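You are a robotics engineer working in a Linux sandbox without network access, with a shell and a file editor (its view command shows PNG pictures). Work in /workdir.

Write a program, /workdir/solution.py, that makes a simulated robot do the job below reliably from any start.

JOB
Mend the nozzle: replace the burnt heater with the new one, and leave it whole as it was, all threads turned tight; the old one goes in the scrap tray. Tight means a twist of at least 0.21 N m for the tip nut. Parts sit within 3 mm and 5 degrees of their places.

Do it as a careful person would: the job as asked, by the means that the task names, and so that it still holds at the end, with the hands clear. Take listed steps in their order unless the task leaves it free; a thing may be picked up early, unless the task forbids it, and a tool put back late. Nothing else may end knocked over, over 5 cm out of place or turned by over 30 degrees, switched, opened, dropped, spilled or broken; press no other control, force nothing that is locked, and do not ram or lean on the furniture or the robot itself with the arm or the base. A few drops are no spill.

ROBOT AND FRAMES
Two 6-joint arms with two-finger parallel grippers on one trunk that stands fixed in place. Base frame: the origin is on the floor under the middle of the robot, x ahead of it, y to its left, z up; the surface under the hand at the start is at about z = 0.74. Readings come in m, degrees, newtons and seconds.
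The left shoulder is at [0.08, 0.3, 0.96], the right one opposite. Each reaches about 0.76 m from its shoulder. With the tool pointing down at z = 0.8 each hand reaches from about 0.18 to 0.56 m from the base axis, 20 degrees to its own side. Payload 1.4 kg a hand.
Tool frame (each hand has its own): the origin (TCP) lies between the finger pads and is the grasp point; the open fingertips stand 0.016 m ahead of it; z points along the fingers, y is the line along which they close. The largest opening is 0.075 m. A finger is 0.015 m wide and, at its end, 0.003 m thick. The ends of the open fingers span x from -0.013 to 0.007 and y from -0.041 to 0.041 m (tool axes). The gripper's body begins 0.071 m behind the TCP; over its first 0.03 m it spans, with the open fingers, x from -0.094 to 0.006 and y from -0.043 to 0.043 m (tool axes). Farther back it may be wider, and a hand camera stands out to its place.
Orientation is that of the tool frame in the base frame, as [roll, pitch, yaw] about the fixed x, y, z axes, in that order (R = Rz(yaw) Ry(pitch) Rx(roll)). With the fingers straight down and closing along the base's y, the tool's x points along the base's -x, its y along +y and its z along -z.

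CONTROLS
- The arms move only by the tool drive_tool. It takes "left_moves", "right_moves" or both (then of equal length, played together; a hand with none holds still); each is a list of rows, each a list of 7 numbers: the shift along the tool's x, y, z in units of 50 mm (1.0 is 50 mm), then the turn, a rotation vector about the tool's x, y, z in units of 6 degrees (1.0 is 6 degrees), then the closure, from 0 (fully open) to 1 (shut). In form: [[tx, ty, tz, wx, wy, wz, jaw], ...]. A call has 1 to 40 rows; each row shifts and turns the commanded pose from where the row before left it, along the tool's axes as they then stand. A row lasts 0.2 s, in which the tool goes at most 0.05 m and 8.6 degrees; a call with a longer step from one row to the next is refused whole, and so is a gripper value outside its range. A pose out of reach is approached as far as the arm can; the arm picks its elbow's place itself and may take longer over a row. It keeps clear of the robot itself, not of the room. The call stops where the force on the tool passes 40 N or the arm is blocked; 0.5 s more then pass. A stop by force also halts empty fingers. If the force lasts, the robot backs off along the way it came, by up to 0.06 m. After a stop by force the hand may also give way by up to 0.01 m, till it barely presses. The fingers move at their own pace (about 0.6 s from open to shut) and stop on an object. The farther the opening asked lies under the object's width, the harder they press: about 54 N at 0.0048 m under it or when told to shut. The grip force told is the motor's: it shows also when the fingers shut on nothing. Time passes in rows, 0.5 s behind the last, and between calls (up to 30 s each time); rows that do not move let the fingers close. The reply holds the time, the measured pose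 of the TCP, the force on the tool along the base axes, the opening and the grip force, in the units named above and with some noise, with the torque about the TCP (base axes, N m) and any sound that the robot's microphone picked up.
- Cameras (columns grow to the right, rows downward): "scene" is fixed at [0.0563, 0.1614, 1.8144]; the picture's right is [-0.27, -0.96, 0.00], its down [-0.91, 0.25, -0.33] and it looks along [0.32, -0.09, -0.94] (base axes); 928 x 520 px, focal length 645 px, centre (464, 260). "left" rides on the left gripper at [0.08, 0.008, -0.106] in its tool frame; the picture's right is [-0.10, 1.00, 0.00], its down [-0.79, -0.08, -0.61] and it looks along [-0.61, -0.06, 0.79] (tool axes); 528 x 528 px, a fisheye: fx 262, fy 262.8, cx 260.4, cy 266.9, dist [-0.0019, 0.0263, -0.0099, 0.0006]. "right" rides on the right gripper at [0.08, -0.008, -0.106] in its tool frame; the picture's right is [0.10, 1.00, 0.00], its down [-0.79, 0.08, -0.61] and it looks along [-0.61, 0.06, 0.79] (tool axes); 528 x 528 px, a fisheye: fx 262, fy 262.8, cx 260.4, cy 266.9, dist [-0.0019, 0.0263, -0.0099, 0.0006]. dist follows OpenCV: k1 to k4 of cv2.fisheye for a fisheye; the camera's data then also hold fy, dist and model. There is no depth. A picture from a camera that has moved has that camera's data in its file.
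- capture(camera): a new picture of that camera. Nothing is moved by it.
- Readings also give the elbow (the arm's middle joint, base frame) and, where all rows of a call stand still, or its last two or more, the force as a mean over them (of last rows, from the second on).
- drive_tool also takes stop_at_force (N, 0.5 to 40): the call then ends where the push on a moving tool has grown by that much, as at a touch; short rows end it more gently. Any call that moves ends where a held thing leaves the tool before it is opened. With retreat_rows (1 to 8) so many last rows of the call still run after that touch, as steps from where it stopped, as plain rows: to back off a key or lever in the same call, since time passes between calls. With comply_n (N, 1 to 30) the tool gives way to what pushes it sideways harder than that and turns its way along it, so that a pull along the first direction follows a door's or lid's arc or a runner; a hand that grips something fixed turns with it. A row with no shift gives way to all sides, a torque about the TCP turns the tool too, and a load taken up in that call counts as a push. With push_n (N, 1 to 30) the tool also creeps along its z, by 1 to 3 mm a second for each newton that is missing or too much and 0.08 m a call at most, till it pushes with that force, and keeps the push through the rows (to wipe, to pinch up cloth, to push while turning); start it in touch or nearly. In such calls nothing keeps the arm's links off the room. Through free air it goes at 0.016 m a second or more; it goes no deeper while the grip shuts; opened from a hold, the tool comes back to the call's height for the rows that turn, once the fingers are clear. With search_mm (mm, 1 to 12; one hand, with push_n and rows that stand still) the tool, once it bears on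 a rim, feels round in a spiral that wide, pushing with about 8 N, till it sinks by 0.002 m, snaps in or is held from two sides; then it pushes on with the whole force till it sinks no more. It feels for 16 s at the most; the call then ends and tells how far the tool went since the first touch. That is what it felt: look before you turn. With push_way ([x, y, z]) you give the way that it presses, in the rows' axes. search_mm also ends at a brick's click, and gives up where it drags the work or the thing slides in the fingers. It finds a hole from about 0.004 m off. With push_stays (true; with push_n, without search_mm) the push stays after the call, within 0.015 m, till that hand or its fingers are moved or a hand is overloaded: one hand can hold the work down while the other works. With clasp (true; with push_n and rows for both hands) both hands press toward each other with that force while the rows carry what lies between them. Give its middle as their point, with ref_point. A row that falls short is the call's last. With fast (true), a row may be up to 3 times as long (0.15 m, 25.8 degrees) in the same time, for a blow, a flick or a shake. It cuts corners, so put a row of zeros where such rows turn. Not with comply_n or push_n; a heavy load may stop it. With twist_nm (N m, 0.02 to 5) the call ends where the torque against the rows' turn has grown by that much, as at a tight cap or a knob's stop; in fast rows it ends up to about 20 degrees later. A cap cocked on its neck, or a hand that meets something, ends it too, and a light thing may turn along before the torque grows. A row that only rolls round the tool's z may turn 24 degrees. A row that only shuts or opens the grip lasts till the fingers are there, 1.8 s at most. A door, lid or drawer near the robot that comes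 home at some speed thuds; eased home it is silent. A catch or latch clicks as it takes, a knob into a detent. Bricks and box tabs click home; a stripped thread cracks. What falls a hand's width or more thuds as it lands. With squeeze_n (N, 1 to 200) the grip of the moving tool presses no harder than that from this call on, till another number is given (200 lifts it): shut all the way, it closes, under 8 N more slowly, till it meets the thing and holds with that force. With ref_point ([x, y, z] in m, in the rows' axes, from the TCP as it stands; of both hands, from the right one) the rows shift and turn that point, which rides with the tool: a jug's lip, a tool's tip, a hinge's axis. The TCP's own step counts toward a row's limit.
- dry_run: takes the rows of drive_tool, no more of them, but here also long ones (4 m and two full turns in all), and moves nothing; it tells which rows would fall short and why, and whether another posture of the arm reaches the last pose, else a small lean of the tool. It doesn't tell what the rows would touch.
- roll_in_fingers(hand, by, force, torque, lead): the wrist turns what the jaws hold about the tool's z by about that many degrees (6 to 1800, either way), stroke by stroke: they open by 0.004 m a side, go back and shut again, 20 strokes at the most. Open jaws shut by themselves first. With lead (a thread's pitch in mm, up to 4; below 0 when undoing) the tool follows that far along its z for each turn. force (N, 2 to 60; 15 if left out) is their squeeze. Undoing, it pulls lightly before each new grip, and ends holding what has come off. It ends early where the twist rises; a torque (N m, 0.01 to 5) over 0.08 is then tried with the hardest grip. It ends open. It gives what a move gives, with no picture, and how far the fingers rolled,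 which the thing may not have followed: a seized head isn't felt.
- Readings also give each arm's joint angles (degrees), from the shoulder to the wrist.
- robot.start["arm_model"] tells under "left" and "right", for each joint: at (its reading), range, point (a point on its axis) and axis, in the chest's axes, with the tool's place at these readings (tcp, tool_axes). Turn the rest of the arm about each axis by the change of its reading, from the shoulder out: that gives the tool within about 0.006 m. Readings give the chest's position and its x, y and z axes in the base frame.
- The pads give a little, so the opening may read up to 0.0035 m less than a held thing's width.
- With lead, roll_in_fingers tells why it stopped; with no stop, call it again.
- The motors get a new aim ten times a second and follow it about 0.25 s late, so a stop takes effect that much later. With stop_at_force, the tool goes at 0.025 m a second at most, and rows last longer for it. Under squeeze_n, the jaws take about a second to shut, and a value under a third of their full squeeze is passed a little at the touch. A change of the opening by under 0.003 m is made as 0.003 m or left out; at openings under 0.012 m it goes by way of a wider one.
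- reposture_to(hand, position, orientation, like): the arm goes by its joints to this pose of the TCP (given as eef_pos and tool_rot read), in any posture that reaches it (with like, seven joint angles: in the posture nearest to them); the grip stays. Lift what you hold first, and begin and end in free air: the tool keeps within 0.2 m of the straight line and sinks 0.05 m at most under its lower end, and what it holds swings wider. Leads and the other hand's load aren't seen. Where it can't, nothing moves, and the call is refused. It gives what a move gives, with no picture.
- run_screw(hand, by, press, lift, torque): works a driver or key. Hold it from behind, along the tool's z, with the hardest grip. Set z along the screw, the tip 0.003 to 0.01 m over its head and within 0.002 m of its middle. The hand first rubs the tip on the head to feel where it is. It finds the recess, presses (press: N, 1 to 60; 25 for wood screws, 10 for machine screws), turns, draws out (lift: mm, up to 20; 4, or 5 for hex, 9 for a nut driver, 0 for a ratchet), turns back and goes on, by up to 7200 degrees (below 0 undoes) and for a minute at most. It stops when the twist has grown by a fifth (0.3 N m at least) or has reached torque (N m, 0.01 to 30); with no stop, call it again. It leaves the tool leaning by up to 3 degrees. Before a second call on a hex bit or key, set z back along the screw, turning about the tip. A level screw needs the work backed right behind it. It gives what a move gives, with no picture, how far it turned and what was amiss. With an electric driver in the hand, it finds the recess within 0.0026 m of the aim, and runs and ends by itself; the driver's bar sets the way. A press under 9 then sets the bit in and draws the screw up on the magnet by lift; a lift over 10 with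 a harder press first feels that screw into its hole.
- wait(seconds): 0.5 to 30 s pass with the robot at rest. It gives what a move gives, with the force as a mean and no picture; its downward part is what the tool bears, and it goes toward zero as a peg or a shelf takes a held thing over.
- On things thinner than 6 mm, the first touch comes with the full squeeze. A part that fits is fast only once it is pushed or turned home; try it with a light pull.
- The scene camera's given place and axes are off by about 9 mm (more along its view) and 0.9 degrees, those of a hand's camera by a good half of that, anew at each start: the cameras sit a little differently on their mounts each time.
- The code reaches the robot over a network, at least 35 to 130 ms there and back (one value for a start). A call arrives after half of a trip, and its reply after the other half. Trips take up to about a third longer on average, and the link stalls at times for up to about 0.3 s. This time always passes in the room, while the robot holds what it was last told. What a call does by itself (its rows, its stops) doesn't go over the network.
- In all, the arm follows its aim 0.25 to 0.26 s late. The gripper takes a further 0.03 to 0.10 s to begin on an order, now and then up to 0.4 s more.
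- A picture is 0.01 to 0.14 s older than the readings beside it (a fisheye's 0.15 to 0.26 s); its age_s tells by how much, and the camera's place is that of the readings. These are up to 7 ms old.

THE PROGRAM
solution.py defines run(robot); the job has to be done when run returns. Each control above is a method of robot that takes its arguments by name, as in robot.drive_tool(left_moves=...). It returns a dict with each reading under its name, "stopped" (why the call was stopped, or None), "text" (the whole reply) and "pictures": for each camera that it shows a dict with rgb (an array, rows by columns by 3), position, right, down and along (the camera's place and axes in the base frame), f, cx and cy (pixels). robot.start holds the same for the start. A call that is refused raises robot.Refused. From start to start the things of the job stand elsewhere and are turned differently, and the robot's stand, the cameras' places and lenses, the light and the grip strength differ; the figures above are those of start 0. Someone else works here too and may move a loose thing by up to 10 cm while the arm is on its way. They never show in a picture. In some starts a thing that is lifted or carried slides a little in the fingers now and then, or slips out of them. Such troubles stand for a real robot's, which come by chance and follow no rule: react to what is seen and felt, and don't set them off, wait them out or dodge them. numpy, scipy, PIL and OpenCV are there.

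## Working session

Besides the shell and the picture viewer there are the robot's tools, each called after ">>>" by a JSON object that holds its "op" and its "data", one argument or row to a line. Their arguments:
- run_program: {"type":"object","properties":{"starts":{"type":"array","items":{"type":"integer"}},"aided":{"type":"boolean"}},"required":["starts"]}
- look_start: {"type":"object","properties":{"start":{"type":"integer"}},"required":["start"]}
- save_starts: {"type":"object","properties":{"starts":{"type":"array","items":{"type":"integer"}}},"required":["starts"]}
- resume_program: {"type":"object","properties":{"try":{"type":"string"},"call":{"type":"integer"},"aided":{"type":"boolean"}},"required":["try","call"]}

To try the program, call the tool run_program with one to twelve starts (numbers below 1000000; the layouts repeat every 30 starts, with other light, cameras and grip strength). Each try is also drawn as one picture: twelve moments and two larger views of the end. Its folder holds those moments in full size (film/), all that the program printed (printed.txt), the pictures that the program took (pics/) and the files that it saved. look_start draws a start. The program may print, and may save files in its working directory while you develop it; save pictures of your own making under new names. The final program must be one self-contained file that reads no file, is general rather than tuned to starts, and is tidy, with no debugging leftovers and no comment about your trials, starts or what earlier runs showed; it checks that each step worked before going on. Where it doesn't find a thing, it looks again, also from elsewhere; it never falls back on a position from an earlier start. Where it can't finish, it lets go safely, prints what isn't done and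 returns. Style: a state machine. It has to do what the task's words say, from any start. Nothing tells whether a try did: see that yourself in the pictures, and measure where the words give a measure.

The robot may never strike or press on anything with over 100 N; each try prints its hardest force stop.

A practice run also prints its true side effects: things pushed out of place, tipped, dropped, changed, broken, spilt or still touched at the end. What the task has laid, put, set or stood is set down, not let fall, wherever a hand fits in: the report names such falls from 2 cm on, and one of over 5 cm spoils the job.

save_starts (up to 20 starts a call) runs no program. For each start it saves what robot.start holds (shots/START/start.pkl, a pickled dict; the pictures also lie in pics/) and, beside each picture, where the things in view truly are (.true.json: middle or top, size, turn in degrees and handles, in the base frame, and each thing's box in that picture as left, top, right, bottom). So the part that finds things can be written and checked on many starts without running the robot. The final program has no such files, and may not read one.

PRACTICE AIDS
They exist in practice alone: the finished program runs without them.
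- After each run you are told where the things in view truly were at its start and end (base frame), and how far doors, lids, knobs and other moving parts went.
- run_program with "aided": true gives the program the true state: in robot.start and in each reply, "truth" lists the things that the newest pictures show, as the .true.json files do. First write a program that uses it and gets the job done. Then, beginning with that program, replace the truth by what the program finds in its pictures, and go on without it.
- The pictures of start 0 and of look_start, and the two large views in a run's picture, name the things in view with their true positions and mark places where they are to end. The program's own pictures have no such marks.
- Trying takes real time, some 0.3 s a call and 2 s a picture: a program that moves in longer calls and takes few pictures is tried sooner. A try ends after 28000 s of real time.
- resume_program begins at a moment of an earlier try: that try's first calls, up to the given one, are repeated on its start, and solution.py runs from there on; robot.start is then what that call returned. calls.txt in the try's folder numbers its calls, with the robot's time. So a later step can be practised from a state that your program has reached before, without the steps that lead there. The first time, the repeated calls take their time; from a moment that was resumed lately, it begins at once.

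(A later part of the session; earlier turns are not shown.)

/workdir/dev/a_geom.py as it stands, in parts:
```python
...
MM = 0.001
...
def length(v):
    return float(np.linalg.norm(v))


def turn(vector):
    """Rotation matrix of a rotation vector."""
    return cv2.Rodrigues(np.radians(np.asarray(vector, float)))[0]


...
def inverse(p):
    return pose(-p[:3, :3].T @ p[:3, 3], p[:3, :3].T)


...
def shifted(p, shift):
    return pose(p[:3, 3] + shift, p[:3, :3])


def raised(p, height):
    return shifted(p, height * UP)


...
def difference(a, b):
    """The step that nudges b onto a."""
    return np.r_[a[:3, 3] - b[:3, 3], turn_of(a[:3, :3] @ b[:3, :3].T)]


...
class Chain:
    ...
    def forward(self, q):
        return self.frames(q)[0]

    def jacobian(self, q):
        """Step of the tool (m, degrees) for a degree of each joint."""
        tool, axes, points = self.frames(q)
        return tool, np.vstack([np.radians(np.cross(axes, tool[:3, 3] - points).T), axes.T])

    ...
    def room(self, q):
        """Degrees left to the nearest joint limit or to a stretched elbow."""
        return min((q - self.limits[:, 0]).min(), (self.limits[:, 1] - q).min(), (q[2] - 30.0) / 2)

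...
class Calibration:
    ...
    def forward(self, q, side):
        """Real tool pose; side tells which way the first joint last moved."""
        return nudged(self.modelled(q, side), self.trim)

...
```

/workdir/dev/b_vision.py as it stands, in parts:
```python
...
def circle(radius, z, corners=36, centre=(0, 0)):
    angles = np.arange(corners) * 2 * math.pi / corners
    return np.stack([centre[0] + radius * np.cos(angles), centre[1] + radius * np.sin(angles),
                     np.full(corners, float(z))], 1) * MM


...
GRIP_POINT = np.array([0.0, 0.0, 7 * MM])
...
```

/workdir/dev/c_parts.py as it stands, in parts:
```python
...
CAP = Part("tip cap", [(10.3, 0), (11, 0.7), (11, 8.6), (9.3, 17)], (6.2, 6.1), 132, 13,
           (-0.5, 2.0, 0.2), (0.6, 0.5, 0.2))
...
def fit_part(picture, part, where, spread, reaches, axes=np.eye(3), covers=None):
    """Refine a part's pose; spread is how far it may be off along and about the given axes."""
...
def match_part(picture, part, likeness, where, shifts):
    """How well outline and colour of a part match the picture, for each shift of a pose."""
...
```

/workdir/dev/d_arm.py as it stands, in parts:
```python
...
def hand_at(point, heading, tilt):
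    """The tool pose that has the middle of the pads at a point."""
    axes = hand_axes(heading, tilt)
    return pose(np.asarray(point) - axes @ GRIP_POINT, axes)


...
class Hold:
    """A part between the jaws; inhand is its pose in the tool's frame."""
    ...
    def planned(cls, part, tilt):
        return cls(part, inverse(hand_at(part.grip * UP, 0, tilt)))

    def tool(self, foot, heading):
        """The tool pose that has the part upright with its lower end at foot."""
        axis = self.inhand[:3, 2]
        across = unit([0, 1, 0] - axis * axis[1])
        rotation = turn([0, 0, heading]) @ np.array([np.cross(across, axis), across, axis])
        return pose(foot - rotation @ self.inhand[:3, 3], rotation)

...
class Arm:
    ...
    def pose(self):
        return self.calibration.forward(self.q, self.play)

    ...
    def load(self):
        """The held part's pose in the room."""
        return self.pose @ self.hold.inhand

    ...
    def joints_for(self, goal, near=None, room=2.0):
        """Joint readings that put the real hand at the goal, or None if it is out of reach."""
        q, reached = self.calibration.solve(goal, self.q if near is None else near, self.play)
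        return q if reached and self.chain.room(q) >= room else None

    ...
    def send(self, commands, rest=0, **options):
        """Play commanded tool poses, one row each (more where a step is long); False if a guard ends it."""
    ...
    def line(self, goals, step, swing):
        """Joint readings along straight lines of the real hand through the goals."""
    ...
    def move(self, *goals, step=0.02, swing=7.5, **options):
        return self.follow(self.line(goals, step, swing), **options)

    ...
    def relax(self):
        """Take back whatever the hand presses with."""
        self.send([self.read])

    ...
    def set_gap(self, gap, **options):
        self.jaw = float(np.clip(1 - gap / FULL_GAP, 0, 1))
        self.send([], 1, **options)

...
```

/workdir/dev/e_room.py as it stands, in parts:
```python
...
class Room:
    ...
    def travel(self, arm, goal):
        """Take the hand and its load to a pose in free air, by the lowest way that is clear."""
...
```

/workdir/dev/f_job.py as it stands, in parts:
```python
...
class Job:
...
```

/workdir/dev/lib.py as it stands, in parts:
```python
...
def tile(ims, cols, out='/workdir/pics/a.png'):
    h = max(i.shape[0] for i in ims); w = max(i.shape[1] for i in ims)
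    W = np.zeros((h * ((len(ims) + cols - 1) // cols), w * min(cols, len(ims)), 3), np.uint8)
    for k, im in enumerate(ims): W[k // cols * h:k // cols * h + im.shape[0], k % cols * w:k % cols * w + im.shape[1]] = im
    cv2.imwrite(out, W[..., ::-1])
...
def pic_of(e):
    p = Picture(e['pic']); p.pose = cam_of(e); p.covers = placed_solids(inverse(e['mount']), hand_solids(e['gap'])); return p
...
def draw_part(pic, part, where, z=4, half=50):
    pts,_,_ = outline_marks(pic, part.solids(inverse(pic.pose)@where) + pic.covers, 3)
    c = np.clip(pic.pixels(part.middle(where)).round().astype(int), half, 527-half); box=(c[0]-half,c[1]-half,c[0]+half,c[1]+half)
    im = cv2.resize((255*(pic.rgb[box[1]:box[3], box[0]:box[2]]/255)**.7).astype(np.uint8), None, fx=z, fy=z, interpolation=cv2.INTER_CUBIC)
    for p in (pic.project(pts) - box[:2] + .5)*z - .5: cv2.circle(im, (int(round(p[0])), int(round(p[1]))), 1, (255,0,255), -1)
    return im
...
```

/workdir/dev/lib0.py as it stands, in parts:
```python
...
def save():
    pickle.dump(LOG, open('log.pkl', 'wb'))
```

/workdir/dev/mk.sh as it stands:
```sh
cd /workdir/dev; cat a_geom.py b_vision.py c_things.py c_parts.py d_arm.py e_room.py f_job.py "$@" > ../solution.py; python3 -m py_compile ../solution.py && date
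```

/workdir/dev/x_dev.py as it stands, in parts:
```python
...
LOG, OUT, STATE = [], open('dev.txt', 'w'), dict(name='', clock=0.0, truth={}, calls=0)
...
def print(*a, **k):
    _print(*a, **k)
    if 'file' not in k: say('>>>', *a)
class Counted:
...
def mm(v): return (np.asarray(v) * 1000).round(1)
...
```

>>> {"op": "run_program", "data": {
  "starts": [0],
  "aided": true
}}

```text
start 0: the program ran to its end; ended at 9 s after 5 calls; force stops 0; side effects: none; picture: runs/014_start0/film.png
truly, at the start (base frame, m): new heater middle [0.28, -0.023, 0.768], turned -23.0 degrees; shield tube middle [0.48, 0.1, 0.823], turned -90.0 degrees; insulating ring middle [0.48, 0.1, 0.853], turned -90.0 degrees; tip nut middle [0.48, 0.1, 0.865], turned -90.0 degrees; tip cap middle [0.48, 0.1, 0.881], turned -90.0 degrees; burnt heater middle [0.48, 0.1, 0.817], turned -90.0 degrees; scrap top [0.5, -0.18, 0.744], turned -90.0 degrees; scrap tray middle [0.5, -0.18, 0.754], turned -90.0 degrees; core middle [0.249, 0.08, 0.764], turned -78.0 degrees; leaflet middle [0.758, 0.129, 0.873], turned -99.0 degrees
truly, at the end (base frame, m): new heater middle [0.28, -0.023, 0.768], turned -23.0 degrees; shield tube middle [0.48, 0.1, 0.823], turned -90.0 degrees; insulating ring middle [0.48, 0.1, 0.853], turned -90.0 degrees; tip nut middle [0.48, 0.1, 0.865], turned -90.0 degrees; tip cap middle [0.48, 0.1, 0.881], turned -90.0 degrees; scrap top [0.5, -0.18, 0.744], turned -90.0 degrees; core middle [0.249, 0.08, 0.764], turned -78.0 degrees; scrap tray middle [0.5, -0.18, 0.754], turned -90.0 degrees; leaflet middle [0.758, 0.129, 0.873], turned -99.0 degrees
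Traceback (most recent call last):
  File "solution.py", line 1600, in run
    job.run(getattr(job, name))
    ~~~~~~~^^^^^^^^^^^^^^^^^^^^
  File "solution.py", line 1003, in run
    state = state()
  File "solution.py", line 1587, in g
    return f(job)
  File "solution.py", line 1202, in survey
    self.register(np.array([0.44, math.copysign(0.18, arm.base[1]), TABLE_Z]))
    ~~~~~~~~~~~~~^^^^^^^^^^^^^^^^^^^^^^^^^^^^^^^^^^^^^^^^^^^^^^^^^^^^^^^^^^^^^
  File "solution.py", line 1083, in register
    picture = arm.photo()
  File "solution.py", line 868, in photo
    picture = Picture(self.robot.capture(camera=self.side)["pictures"][self.side])
                      ~~~~~~~~~~~~~~~~~~^^^^^^^^^^^^^^^^^^
  File "solution.py", line 1528, in g
    r = f(*a, **k); STATE['calls'] += 1; STATE['clock'] = r['clock']; STATE['reply'] = r
                                                          ~^^^^^^^^^
KeyError: 'clock'

end survey clock 8.7 calls 5
```

```bash
cd /workdir/dev; sed -i "s/STATE\['clock'\] = r\['clock'\]; STATE\['reply'\] = r/STATE['clock'] = r.get('clock', STATE['clock']); STATE['reply'] = r/" x_dev.py; sh mk.sh x_dev.py; wc -l ../solution.py
```

```text
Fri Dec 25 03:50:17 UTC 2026
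1605 ../solution.py
```

>>> {"op": "run_program", "data": {
  "starts": [0],
  "aided": true
}}

```text
start 0: the program ran to its end; ended at 58 s after 32 calls; force stops 0; side effects: hn cap is still touched; picture: runs/015_start0/film.png
truly, at the start (base frame, m): new heater middle [0.28, -0.023, 0.768], turned -23.0 degrees; shield tube middle [0.48, 0.1, 0.823], turned -90.0 degrees; insulating ring middle [0.48, 0.1, 0.853], turned -90.0 degrees; tip nut middle [0.48, 0.1, 0.865], turned -90.0 degrees; tip cap middle [0.48, 0.1, 0.881], turned -90.0 degrees; burnt heater middle [0.48, 0.1, 0.817], turned -90.0 degrees; scrap top [0.5, -0.18, 0.744], turned -90.0 degrees; scrap tray middle [0.5, -0.18, 0.754], turned -90.0 degrees; core middle [0.249, 0.08, 0.764], turned -78.0 degrees; leaflet middle [0.758, 0.129, 0.873], turned -99.0 degrees
truly, at the end (base frame, m): new heater middle [0.28, -0.023, 0.768], turned -23.0 degrees; shield tube middle [0.48, 0.1, 0.823], turned -90.0 degrees; insulating ring middle [0.48, 0.1, 0.853], turned -90.0 degrees; tip nut middle [0.48, 0.1, 0.865], turned -90.0 degrees; tip cap middle [0.402, 0.24, 0.752], turned -78.0 degrees; burnt heater middle [0.48, 0.1, 0.817], turned -90.0 degrees; scrap top [0.5, -0.18, 0.744], turned -90.0 degrees; core middle [0.249, 0.08, 0.764], turned -78.0 degrees; scrap tray middle [0.5, -0.18, 0.754], turned -90.0 degrees; leaflet middle [0.758, 0.129, 0.873], turned -99.0 degrees
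Trouble: the tip cap came to rest -10 mm off the surface.
end recover clock 58.2 calls 32
```

```bash
cd /workdir; cat runs/015_start0/dev.txt
```

```text
[   0    0.0] == survey part=None arm=left stack=5 cpu=0
[   1    1.7]       l n=4 grip=[388.7 299.9 948.2] hd=-0.8 lag=[-0.1 -1.  -0.3  0.2 -0.   0.1] F=[ 0. -0.  0.] Mz=0.0 gap=75.0 
[   2    3.3]       r n=4 grip=[ 390.6 -304.2  945. ] hd=0.1 lag=[ 0.1 -0.8 -1.2  1.1 -0.   0.1] F=[ 1. -0. -0.] Mz=-0.01 gap=75.0 
[   3    5.8]       r n=8 grip=[ 328.7 -420.4  956. ] hd=-24.3 lag=[-0.1 -0.6  0.6 -0.9 -0.6  0. ] F=[ 1. -0.  1.] Mz=-0.05 gap=75.0 
[   4    8.7]       l n=10 grip=[382.1 198.1 950.7] hd=-17.9 lag=[ 0.4 -0.9  0.9 -1.1  0.1  0.5] F=[ 1. -0.  0.] Mz=0.01 gap=75.0 
[   6   11.1]       l n=6 grip=[-54.7  25.3 207.6] hd=-25.0 lag=[ 0.3  0.6 -0.7  0.7 -0.2  0.2] F=[-2.  1. -2.] Mz=-0.01 gap=75.0 
[   7   11.1]   look#0 sighted=True trim=[ 0.1  0.3 -1.  -0.1 -0.4  0. ]
[   7   11.1]   tray True [ 509.8 -178.6  735.7]
[   7   11.1]   spot new heater r=0.35 -> True [280.8 -22.8 740.3] ('err', array([-0.9,  1.2, -0.2]))
[   8   16.0]       l n=17 grip=[-19.4   7.8 208.7] hd=24.9 lag=[ 0.1  0.8 -0.7  0.5  0.5  0.4] F=[-2.  2. -0.] Mz=-0.02 gap=75.0 
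[   9   16.0]   look#1 sighted=True trim=[-0.4  1.8 -0.3 -0.1 -0.1 -0. ]
[   9   16.0]   tray False False
[  10   23.7]       l n=32 grip=[-19.3   5.9 205.6] hd=-70.3 lag=[-0.3 -0.7  0.  -0.2 -0.5 -0.2] F=[ 3. -1.  2.] Mz=0.03 gap=75.0 
[  11   23.7]   look#2 sighted=True trim=[-3.4 -0.1 -0.4 -0.1 -0.7  0.3]
[  11   23.7]   tray True [ 510.2 -178.2  737.8]
[  12   28.1]       l n=15 grip=[-117.6   57.2  208.6] hd=-24.7 lag=[ 0.3 -0.7  0.1 -0.2  0.8  0.6] F=[ 1. -1. -0.] Mz=-0.04 gap=75.0 
[  13   28.1]   look#3 sighted=True trim=[ 0.6 -1.   0.2  0.   0.5 -0.1]
[  13   28.1]   tray True [ 511.2 -175.8  737.6]
[  13   28.1] == take_off part=tip cap arm=left stack=5 cpu=2
[  14   29.7]       l n=0 grip=[-112.9   56.4  209.1] hd=-24.9 lag=[ 0.1 -0.7  0.1 -0.   0.4  0.5] F=[ 1. -1.  1.] Mz=-0.03 gap=46.0 
[  15   33.2]       l n=13 grip=[ -2.6  -2.1 181.3] hd=-25.1 lag=[-0.   0.9 -1.   0.6  0.4  0.3] F=[-2.  2. -1.] Mz=0.02 gap=46.0 
[  16   33.2]   look#4 sighted=True trim=[-0.1 -0.1 -0.3 -0.2 -0.4 -0.1]
[  16   33.2]   on_post tip cap at [ -0.8   0.3 131.8] yaw=0.0 lean=1.2 share=0.76 true z=132.5 yaw=30.0 tilt=0
[  17   34.7]       l n=2 grip=[ -0.9  -2.6 148.1] hd=-25.1 lag=[-0.4  0.8  0.4 -0.3 -0.  -0.2] F=[ 1. -0.  1.] Mz=0.01 gap=46.0 
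[  18   34.7]   look#5 sighted=True trim=[ 0.3  0.  -0.1 -0.  -0.2 -0.1]
[  19   36.1]       l n=1 grip=[ -2.6  -1.4 141.1] hd=-25.2 lag=[-0.5 -0.8 -0.3 -0.  -0.1 -0.1] F=[ 2. -0. -0.] Mz=-0.02 gap=46.0 
[  20   37.2]       l n=1 grip=[ -2.5  -0.4 143.4] hd=-25.0 lag=[-0.5 -0.  -0.8  0.3  0.   0.1] F=[-1.  1. -1.] Mz=-0.01 gap=46.0 
[  21   38.3]       l n=1 grip=[  0.6  -0.5 145. ] hd=-25.0 lag=[-0.3 -0.3 -0.6 -0.3  0.  -0. ] F=[-1.  1. -0.] Mz=0.01 gap=46.0 
[  22   40.6]       l n=0 grip=[  2.6  -1.  145.7] hd=-24.9 lag=[-0.3 -0.3 -0.6  0.1 -0.1 -0.1] F=[ 1. -2. -0.] Mz=0.0 gap=20.9 {'squeeze_n': 40}
[  23   42.7]    !! None ['heard: pop']
[  23   42.7]       l n=6 foot=[ -0.8   0.1 168.5] hd=-24.9 lag=[-0.  -0.3 -1.   0.9  0.1  0.1] F=[-2. -0. -1.] Mz=-0.01 gap=20.9 
[  24   42.7]   look#6 sighted=True trim=[ 0.1  0.  -0.3 -0.  -0.2  0.1] held share=0.49 foot_in_tool=[ 2.3  0.  40.2] axis=[-0.732  0.    -0.682] lean=27.4 foot=[  7.4  -3.6 149.2] err=[ 13.9  -6.1 -20.2] truetilt=1
[  24   42.7] == park part=tip cap arm=left stack=4 cpu=3
[  25   50.6]       l n=33 foot=[-64.3 132.4  61.7] hd=-9.6 lag=[-0.1  0.8 -0.1 -0.4 -0.1 -0. ] F=[1. 0. 0.] Mz=0.04 gap=20.9 
[  26   50.6]   look#7 sighted=True trim=[-0.2 -1.  -0.5 -0.1 -0.1 -0.1] held share=0.40 foot_in_tool=[ 2.3  0.  40.2] axis=[-0.732  0.    -0.682] lean=0.7 foot=[-63.9 130.9  60.7] err=[ 24.   -3.5 -11.8] truetilt=26
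[  27   52.4]       l n=3 foot=[-62.7 136.6   2.7] hd=-9.3 lag=[0.4 0.  0.1 0.3 0.3 0.1] F=[1. 1. 1.] Mz=0.03 gap=20.9 
[  28   53.7]       l n=2 foot=[-61.8 136.6  -4. ] hd=-9.2 lag=[ 0.6  0.2 -0.5 -0.8  0.6  0.6] F=[0. 0. 0.] Mz=0.01 gap=20.9 
[  29   55.0]       l n=2 foot=[-61.6 135.1  -6.2] hd=-9.4 lag=[ 0.6  0.2 -0.1  0.2  0.3  0.5] F=[0. 0. 0.] Mz=-0.01 gap=20.9 
[  30   56.0]       l n=1 foot=[-60.7 133.1  -7.9] hd=-9.7 lag=[ 0.4  0.4 -0.7  0.1  0.   0.5] F=[-0.  1.  1.] Mz=-0.02 gap=20.9 
[  31   57.1]       l n=1 foot=[-60.3 133.   -9.5] hd=-9.7 lag=[ 0.3  0.7 -0.7 -0.1  0.4  0.6] F=[-3.  2.  3.] Mz=0.0 gap=20.9 
[  32   58.2]       l n=1 foot=[-59.4 133.1  -9.5] hd=-9.5 lag=[ 0.4  1.3 -0.8 -0.4  0.5  0.4] F=[-4.  0.  7.] Mz=0.03 gap=20.8 
[  32   58.2] >>> Trouble: the tip cap came to rest -10 mm off the surface.
[  32   58.2] == recover part=tip cap arm=left stack=4 cpu=3
```

```bash
cd /workdir; cat > dev/lib.py.add <<'E'
E
cat > dev/t6.py <<'E'
exec(open('/workdir/dev/lib.py').read()); exec(open('/workdir/dev/d_arm.py').read())
L=load('015_start0'); ims=[]
for k in (5,6,7):
    e=L[k]; p=pic_of(e); h=Hold.planned(CAP,20)
    w=e['tool']@h.inhand
    ims.append(draw_part(p,CAP,w,z=4,half=60))
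    w2,s=fit_part(p,CAP,w,[2 * MM, 0.4 * MM, 2 * MM, 0.7, 4, 0.7], (4, 3, 2, 2), e['tool'][:3,:3]); print(s, mm(inverse(e['tool'])@w2) if 0 else (inverse(e['tool'])@w2)[:3,2:].T)
    ims.append(draw_part(p,CAP,w2,z=4,half=60))
tile(ims[0::2]+ims[1::2],3)
E
rm dev/lib.py.add; python3 dev/t6.py
```

```text
0.0 [[-0.3629  0.0014 -0.9318]
 [ 0.0051  0.0004  0.0216]]
0.0 [[-0.3418 -0.0008 -0.9398]
 [ 0.0048 -0.0001  0.0186]]
0.0 [[-0.3605 -0.0008 -0.9328]
 [ 0.0057  0.0001  0.0181]]
```

View /workdir/pics/a.png

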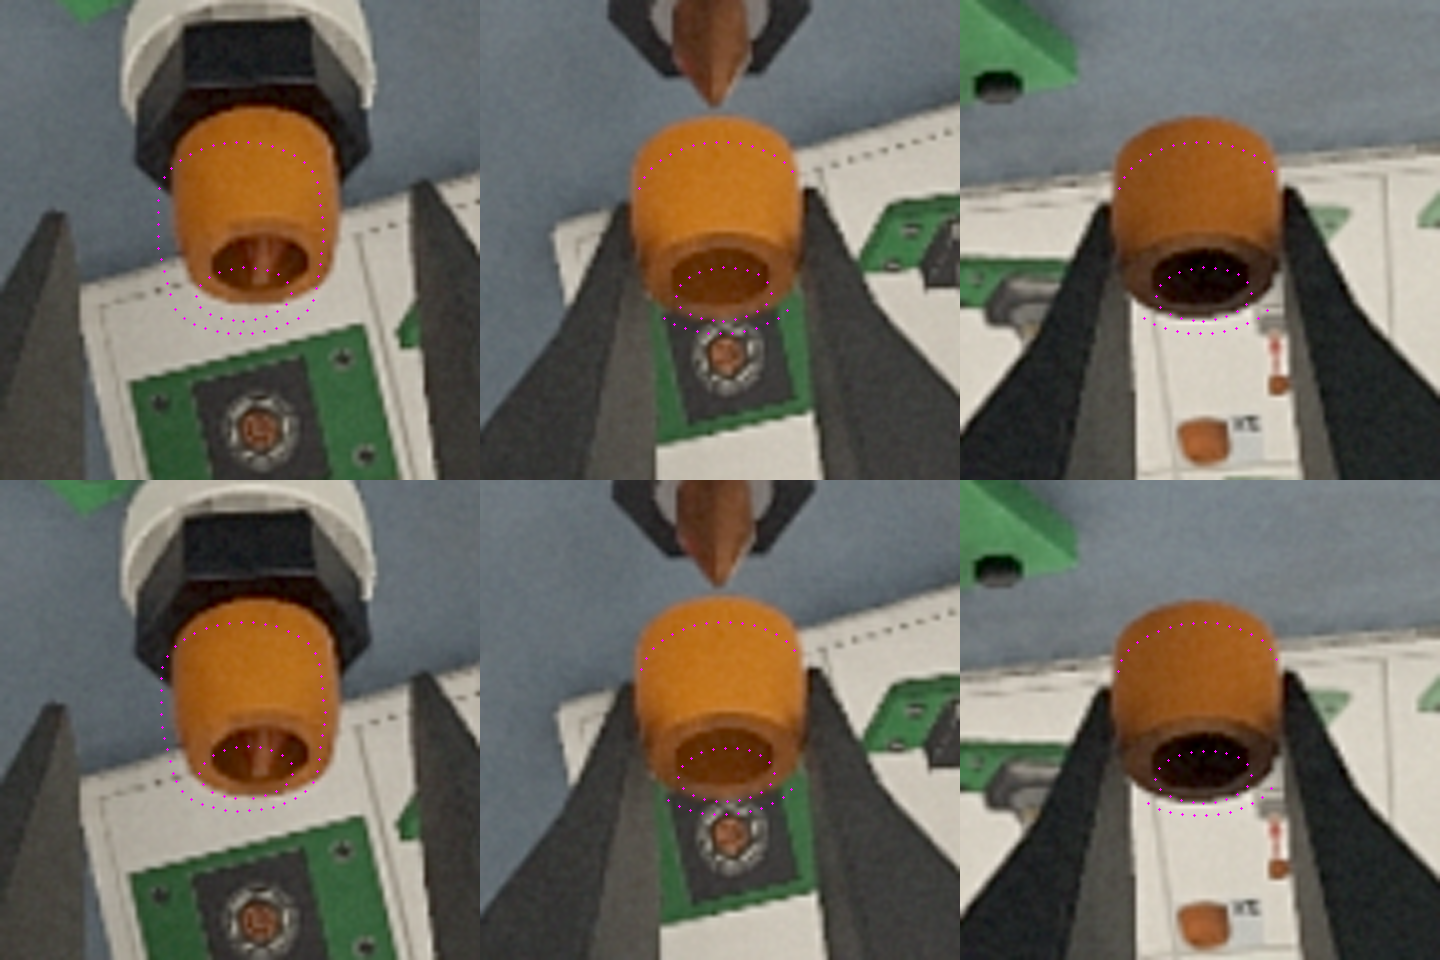

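```bash
cd /workdir; cat > dev/t6.py <<'E'
exec(open('/workdir/dev/lib.py').read()); exec(open('/workdir/dev/d_arm.py').read())
L=load('015_start0'); ims=[]
for k in (6,7):
    e=L[k]; picture=pic_of(e); h=Hold.planned(CAP,20); part=CAP; tool=e['tool']
    where=e['tool']@h.inhand
    axes, likeness = tool[:3, :3], part.likeness(picture)
    slides = np.array([[x, 0, z] for x in np.arange(-12, 13, 1.5) for z in np.arange(-12, 25, 1.5)]) * MM @ axes.T
    for swivel in range(-40, 41, 10):
        turned = tool @ pose(GRIP_POINT, turn([0, swivel, 0])) @ pose(-GRIP_POINT) @ inverse(tool) @ where
        scores = match_part(picture, part, likeness, turned, slides)
        g=shifted(turned, slides[scores.argmax()])
        w,s=fit_part(picture, part, g, [2 * MM, 0.4 * MM, 2 * MM, 0.7, 4, 0.7], (4, 3, 2, 2), axes)
        print(swivel, scores.max().round(2), (slides[scores.argmax()]@axes*1000).round(1), round(s,2))
        if swivel in(0,20): ims+= [draw_part(picture,CAP,g,z=3,half=60),draw_part(picture,CAP,w,z=3,half=60)]
tile(ims,4)
E
python3 dev/t6.py
```

```text
-40 0.28 [-3.  0. 24.] 0.0
-30 0.29 [10.5  0.  -9. ] 0.51
-20 0.39 [ 7.5  0.  -6. ] 0.76
-10 0.45 [ 6.  0. -3.] 0.76
0 0.5 [ 4.5  0.  -1.5] 0.95
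10 0.47 [ 4.5  0.  -1.5] 0.95
20 0.47 [-7.5 -0.  24. ] 0.45
30 0.55 [-7.5 -0.  24. ] 0.49
40 0.46 [-6.  -0.  22.5] 0.44
-40 0.38 [-1.5 -0.  24. ] 0.31
-30 0.32 [ 9.   0.  -7.5] 0.49
-20 0.41 [ 7.5  0.  -6. ] 0.73
-10 0.48 [ 4.5  0.  -3. ] 0.89
0 0.53 [ 6.   0.  -4.5] 0.9
10 0.47 [ 1.5 -0.   3. ] 0.91
20 0.49 [-6.  -0.  22.5] 0.32
30 0.57 [-6. -0. 24.] 0.4
40 0.51 [-6. -0. 24.] 0.0
```

View /workdir/pics/a.png

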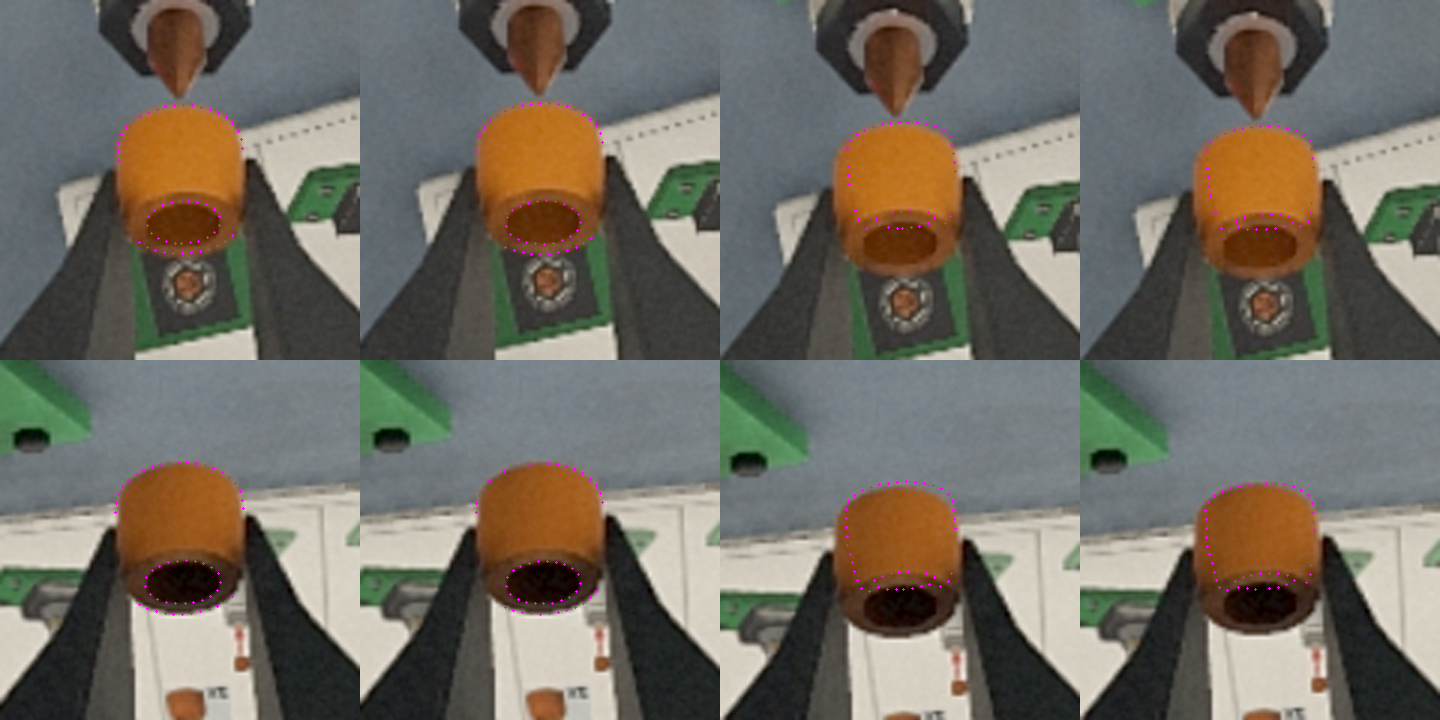

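```bash
cd /workdir/dev; cat > e10.py <<'E'
def run(robot):
    robot = STATE['robot'] = Counted(robot)
    job = STATE['job'] = Job(robot); a = job.arm
    a.move(raised(a.pose, 0.07)); job.room.travel(a, hand_at([0.47, 0.3, 0.90], 0, 20))
    q0 = a.q.copy(); rec = []
    seq = list(np.arange(0, 1.7, .1)) + list(np.arange(1.7, -1.7, -.1)) + list(np.arange(-1.7, 1.7, .1)) + list(np.arange(1.7, -1.9, -.4))+ list(np.arange(-1.9, 1.9, .4))
    for s in seq:
        c = q0 + s * np.array([1, 1, 1, 1, 1, 1])
        a.send([a.chain.forward(c)], 1); rec.append((c - q0, a.q - q0))
    for k in range(4):
        a.send([], 5); rec.append((c - q0, a.q - q0))
    for g in (0.03, 0.06, 0.03):
        a.set_gap(g); rec.append((c - q0, a.q - q0))
    np.save('rec.npy', np.array(rec))
E
sh mk.sh x_dev.py e10.py
```

```text
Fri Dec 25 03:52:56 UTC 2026
```

>>> {"op": "run_program", "data": {
  "starts": [0,1],
  "aided": true
}}

```text
start 0: the program ran to its end; ended at 126 s after 113 calls; force stops 0; side effects: none; picture: runs/016_start0/film.png
truly, at the start (base frame, m): new heater middle [0.28, -0.023, 0.768], turned -23.0 degrees; shield tube middle [0.48, 0.1, 0.823], turned -90.0 degrees; insulating ring middle [0.48, 0.1, 0.853], turned -90.0 degrees; tip nut middle [0.48, 0.1, 0.865], turned -90.0 degrees; tip cap middle [0.48, 0.1, 0.881], turned -90.0 degrees; burnt heater middle [0.48, 0.1, 0.817], turned -90.0 degrees; scrap top [0.5, -0.18, 0.744], turned -90.0 degrees; scrap tray middle [0.5, -0.18, 0.754], turned -90.0 degrees; core middle [0.249, 0.08, 0.764], turned -78.0 degrees; leaflet middle [0.758, 0.129, 0.873], turned -99.0 degrees
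truly, at the end (base frame, m): new heater middle [0.28, -0.023, 0.768], turned -23.0 degrees; shield tube middle [0.48, 0.1, 0.823], turned -90.0 degrees; insulating ring middle [0.48, 0.1, 0.853], turned -90.0 degrees; tip nut middle [0.48, 0.1, 0.865], turned -90.0 degrees; tip cap middle [0.48, 0.1, 0.881], turned -90.0 degrees; burnt heater middle [0.48, 0.1, 0.817], turned -90.0 degrees; scrap top [0.5, -0.18, 0.744], turned -90.0 degrees; scrap tray middle [0.5, -0.18, 0.754], turned -90.0 degrees; core middle [0.249, 0.08, 0.764], turned -78.0 degrees; leaflet middle [0.758, 0.129, 0.873], turned -99.0 degrees

start 1: the program ran to its end; ended at 114 s after 113 calls; force stops 0; side effects: none; picture: runs/016_start1/film.png
truly, at the start (base frame, m): new heater middle [0.588, 0.097, 0.768], turned -61.0 degrees; shield tube middle [0.48, 0.05, 0.823], turned -90.0 degrees; insulating ring middle [0.48, 0.05, 0.853], turned -90.0 degrees; tip nut middle [0.48, 0.05, 0.865], turned -90.0 degrees; tip cap middle [0.48, 0.05, 0.881], turned -90.0 degrees; burnt heater middle [0.48, 0.05, 0.817], turned -90.0 degrees; scrap top [0.479, -0.153, 0.744], turned 106.0 degrees; scrap tray middle [0.479, -0.153, 0.754], turned 106.0 degrees; core middle [0.249, 0.03, 0.764], turned -78.0 degrees; leaflet middle [0.79, 0.117, 0.873], turned -71.0 degrees
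truly, at the end (base frame, m): new heater middle [0.588, 0.097, 0.768], turned -61.0 degrees; shield tube middle [0.48, 0.05, 0.823], turned -90.0 degrees; insulating ring middle [0.48, 0.05, 0.853], turned -90.0 degrees; tip nut middle [0.48, 0.05, 0.865], turned -90.0 degrees; tip cap middle [0.48, 0.05, 0.881], turned -90.0 degrees; burnt heater middle [0.48, 0.05, 0.817], turned -90.0 degrees; scrap top [0.479, -0.153, 0.744], turned 106.0 degrees; scrap tray middle [0.479, -0.153, 0.754], turned 106.0 degrees; core middle [0.249, 0.03, 0.764], turned -78.0 degrees; leaflet middle [0.79, 0.117, 0.873], turned -71.0 degrees
```

```bash
cd /workdir; python3 - <<'E'
import numpy as np, cv2
W=np.full((2*400,3*500,3),255,np.uint8)
for s,col in ((0,(200,0,0)),(1,(0,0,220))):
    r=np.load(f'runs/016_start{s}/rec.npy')
    for j in range(6):
        ox,oy=j%3*500+250,j//3*400+200
        for g in np.arange(-1.5,1.6,.5):
            cv2.line(W,(ox-240,int(oy-g*120)),(ox+240,int(oy-g*120)),(225,225,225)); cv2.line(W,(int(ox+g*120),oy-190),(int(ox+g*120),oy+190),(225,225,225))
        P=np.stack([ox+r[:,0,j]*120,oy-r[:,1,j]*120],1).astype(np.int32)
        cv2.polylines(W,[P[:86]],False,col,1)
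        for p in P[:86]: cv2.circle(W,tuple(map(int,p)),2,col,-1)
        for p in P[86:]: cv2.circle(W,tuple(map(int,p)),4,col,1)
        cv2.putText(W,f'J{j+1}',(ox-230,oy-160),0,.8,(0,0,0),2)
    print((r[-9:,0]-r[-9:,1]).round(2))
cv2.imwrite('pics/a.png',W)
E
```

```text
[[0.29 0.47 0.6  0.01 0.54 0.53]
 [0.26 0.32 0.65 0.2  0.42 0.52]
 [0.25 0.33 0.61 0.23 0.42 0.51]
 [0.24 0.33 0.59 0.25 0.41 0.5 ]
 [0.23 0.34 0.55 0.28 0.41 0.49]
 [0.23 0.37 0.52 0.29 0.41 0.49]
 [0.27 0.31 0.48 0.18 0.5  0.43]
 [0.26 0.35 0.41 0.22 0.49 0.42]
 [0.26 0.35 0.41 0.22 0.49 0.42]]
[[ 0.19  0.87  0.44  0.49  0.69  0.45]
 [ 0.15  0.81  0.29  0.59  0.54  0.33]
 [ 0.15  0.82  0.23  0.64  0.54  0.33]
 [ 0.14  0.84  0.18  0.67  0.57  0.41]
 [ 0.13  0.77  0.27  0.55  0.57  0.4 ]
 [ 0.13  0.78  0.23  0.58  0.57  0.4 ]
 [ 0.09  0.62  0.16  0.2   0.45 -0.02]
 [ 0.07  0.61  0.15  0.22  0.44 -0.04]
 [ 0.07  0.64  0.12  0.23  0.44 -0.04]]
```

View /workdir/pics/a.png

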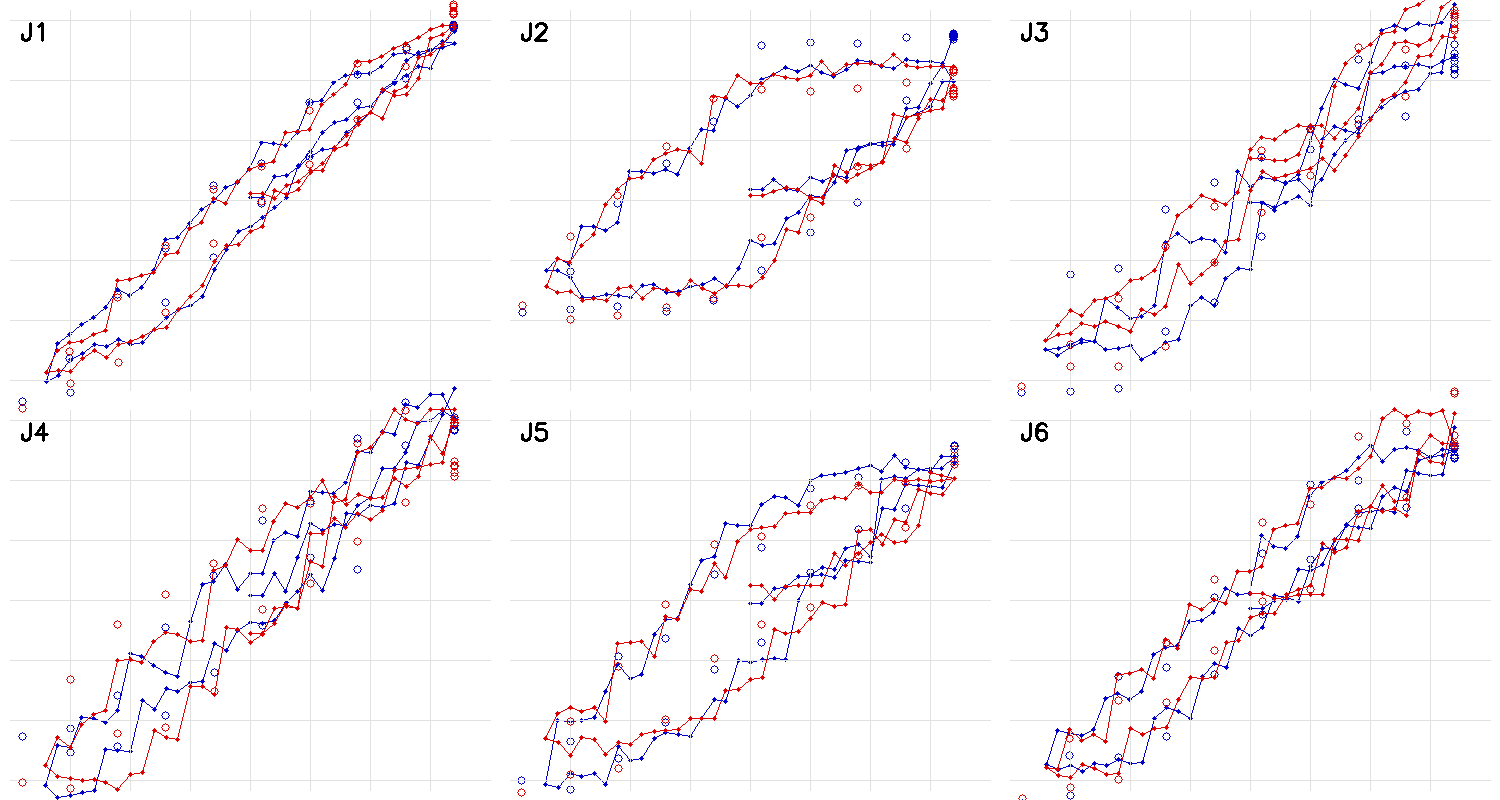

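```bash
cd /workdir/dev; cat > e10.py <<'E'
W = np.array([1000, 1000, 700, .7, .7, .7])
def step_A(a, goal): a.move(goal, rest=0)
def lead_for(a, e, low=0.75):
    s = np.sign(e); lag = a.lag
    return np.where(np.abs(e) > 0.04, s * np.clip(s * lag, low * a.FRICTION, a.FRICTION + 0.4), np.clip(0.5 * lag, -0.5 * a.FRICTION, 0.5 * a.FRICTION))
def step_B(a, goal):
    e = a.joints_for(goal) - a.q
    a.send([a.chain.forward(a.q + e + lead_for(a, e))])
def step_C(a, goal, low=0.75):
    miss = difference(goal, a.pose) * W
    jac = a.chain.jacobian(a.q)[1] * W[:, None]
    best = (np.inf, None)
    for used in itertools.product((0, 1), repeat=6):
        m = jac * used
        e = np.linalg.lstsq(m, miss, rcond=None)[0]
        cost = length(m @ e - miss) ** 2 + 0.12 ** 2 * (m ** 2).sum()
        if any(used) and cost < best[0]: best = (cost, e)
    e = best[1]
    a.send([a.chain.forward(a.q + e + lead_for(a, e, low))])
def run(robot):
    robot = STATE['robot'] = Counted(robot)
    job = STATE['job'] = Job(robot); a = job.arm
    a.move(raised(a.pose, 0.07)); home = hand_at([0.47, 0.3, 0.90], 0, 20); job.room.travel(a, home)
    for name, f in (('A', step_A), ('B', step_B), ('C', step_C), ('C6', lambda a, g: step_C(a, g, 0.55))):
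        rng = np.random.default_rng(1); N = []; E = []; R = []; F = []
        for k in range(16):
            goal = shifted(home, rng.uniform(-6, 6, 3) * MM); a.move(goal, rest=0); F.append(length(difference(goal, a.pose) * W))
            for n in range(9):
                if length(difference(goal, a.pose) * W) < 0.8 or n == 8: break
                f(a, goal)
            N.append(n); E.append(length(difference(goal, a.pose) * W)); p = a.pose
            a.relax(); R.append(length(difference(p, a.pose) * W))
        print(name, N, 'first', np.mean(F).round(2), 'end', np.mean(E).round(2), np.max(E).round(2), 'relax', np.mean(R).round(2))
E
sh mk.sh x_dev.py e10.py
```

```text
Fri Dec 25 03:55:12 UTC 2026
```

>>> {"op": "run_program", "data": {
  "starts": [0,1]
}}

```text
start 0: the program ran to its end; ended at 372 s after 422 calls; force stops 0; side effects: none; picture: runs/017_start0/film.png
truly, at the start (base frame, m): new heater middle [0.28, -0.023, 0.768], turned -23.0 degrees; shield tube middle [0.48, 0.1, 0.823], turned -90.0 degrees; insulating ring middle [0.48, 0.1, 0.853], turned -90.0 degrees; tip nut middle [0.48, 0.1, 0.865], turned -90.0 degrees; tip cap middle [0.48, 0.1, 0.881], turned -90.0 degrees; burnt heater middle [0.48, 0.1, 0.817], turned -90.0 degrees; scrap top [0.5, -0.18, 0.744], turned -90.0 degrees; scrap tray middle [0.5, -0.18, 0.754], turned -90.0 degrees; core middle [0.249, 0.08, 0.764], turned -78.0 degrees; leaflet middle [0.758, 0.129, 0.873], turned -99.0 degrees
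truly, at the end (base frame, m): new heater middle [0.28, -0.023, 0.768], turned -23.0 degrees; shield tube middle [0.48, 0.1, 0.823], turned -90.0 degrees; insulating ring middle [0.48, 0.1, 0.853], turned -90.0 degrees; tip nut middle [0.48, 0.1, 0.865], turned -90.0 degrees; tip cap middle [0.48, 0.1, 0.881], turned -90.0 degrees; burnt heater middle [0.48, 0.1, 0.817], turned -90.0 degrees; scrap top [0.5, -0.18, 0.744], turned -90.0 degrees; scrap tray middle [0.5, -0.18, 0.754], turned -90.0 degrees; leaflet middle [0.758, 0.129, 0.873], turned -99.0 degrees; core middle [0.249, 0.08, 0.764], turned -78.0 degrees
A [8, 7, 6, 4, 0, 8, 6, 5, 2, 8, 8, 7, 1, 5, 8, 2] first 2.67 end 0.77 1.67 relax 0.47
B [5, 8, 6, 7, 2, 2, 4, 5, 4, 3, 2, 2, 6, 4, 2, 8] first 2.75 end 0.66 0.77 relax 0.45
C [4, 8, 8, 8, 2, 4, 3, 7, 6, 2, 7, 3, 2, 3, 2, 3] first 3.16 end 0.96 3.07 relax 0.32
C6 [2, 7, 1, 4, 2, 2, 2, 1, 4, 5, 8, 8, 8, 1, 2, 8] first 3.53 end 0.77 1.71 relax 0.43

start 1: the program ran to its end; ended at 246 s after 316 calls; force stops 0; side effects: none; picture: runs/017_start1/film.png
truly, at the start (base frame, m): new heater middle [0.588, 0.097, 0.768], turned -61.0 degrees; shield tube middle [0.48, 0.05, 0.823], turned -90.0 degrees; insulating ring middle [0.48, 0.05, 0.853], turned -90.0 degrees; tip nut middle [0.48, 0.05, 0.865], turned -90.0 degrees; tip cap middle [0.48, 0.05, 0.881], turned -90.0 degrees; burnt heater middle [0.48, 0.05, 0.817], turned -90.0 degrees; scrap top [0.479, -0.153, 0.744], turned 106.0 degrees; scrap tray middle [0.479, -0.153, 0.754], turned 106.0 degrees; core middle [0.249, 0.03, 0.764], turned -78.0 degrees; leaflet middle [0.79, 0.117, 0.873], turned -71.0 degrees
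truly, at the end (base frame, m): new heater middle [0.588, 0.097, 0.768], turned -61.0 degrees; shield tube middle [0.48, 0.05, 0.823], turned -90.0 degrees; insulating ring middle [0.48, 0.05, 0.853], turned -90.0 degrees; tip nut middle [0.48, 0.05, 0.865], turned -90.0 degrees; tip cap middle [0.48, 0.05, 0.881], turned -90.0 degrees; burnt heater middle [0.48, 0.05, 0.817], turned -90.0 degrees; scrap top [0.479, -0.153, 0.744], turned 106.0 degrees; scrap tray middle [0.479, -0.153, 0.754], turned 106.0 degrees; leaflet middle [0.79, 0.117, 0.873], turned -71.0 degrees; core middle [0.249, 0.03, 0.764], turned -78.0 degrees
A [3, 1, 7, 8, 0, 5, 8, 5, 6, 4, 1, 2, 2, 3, 3, 3] first 2.31 end 0.64 1.28 relax 0.45
B [1, 1, 3, 6, 1, 1, 2, 8, 6, 3, 1, 4, 6, 2, 1, 3] first 2.37 end 0.67 1.58 relax 0.46
C [8, 2, 1, 2, 0, 7, 2, 2, 3, 3, 1, 1, 1, 3, 3, 1] first 2.28 end 0.6 1.11 relax 0.36
C6 [3, 1, 1, 3, 3, 7, 1, 4, 1, 1, 2, 3, 1, 2, 2, 1] first 2.43 end 0.64 0.8 relax 0.45
```

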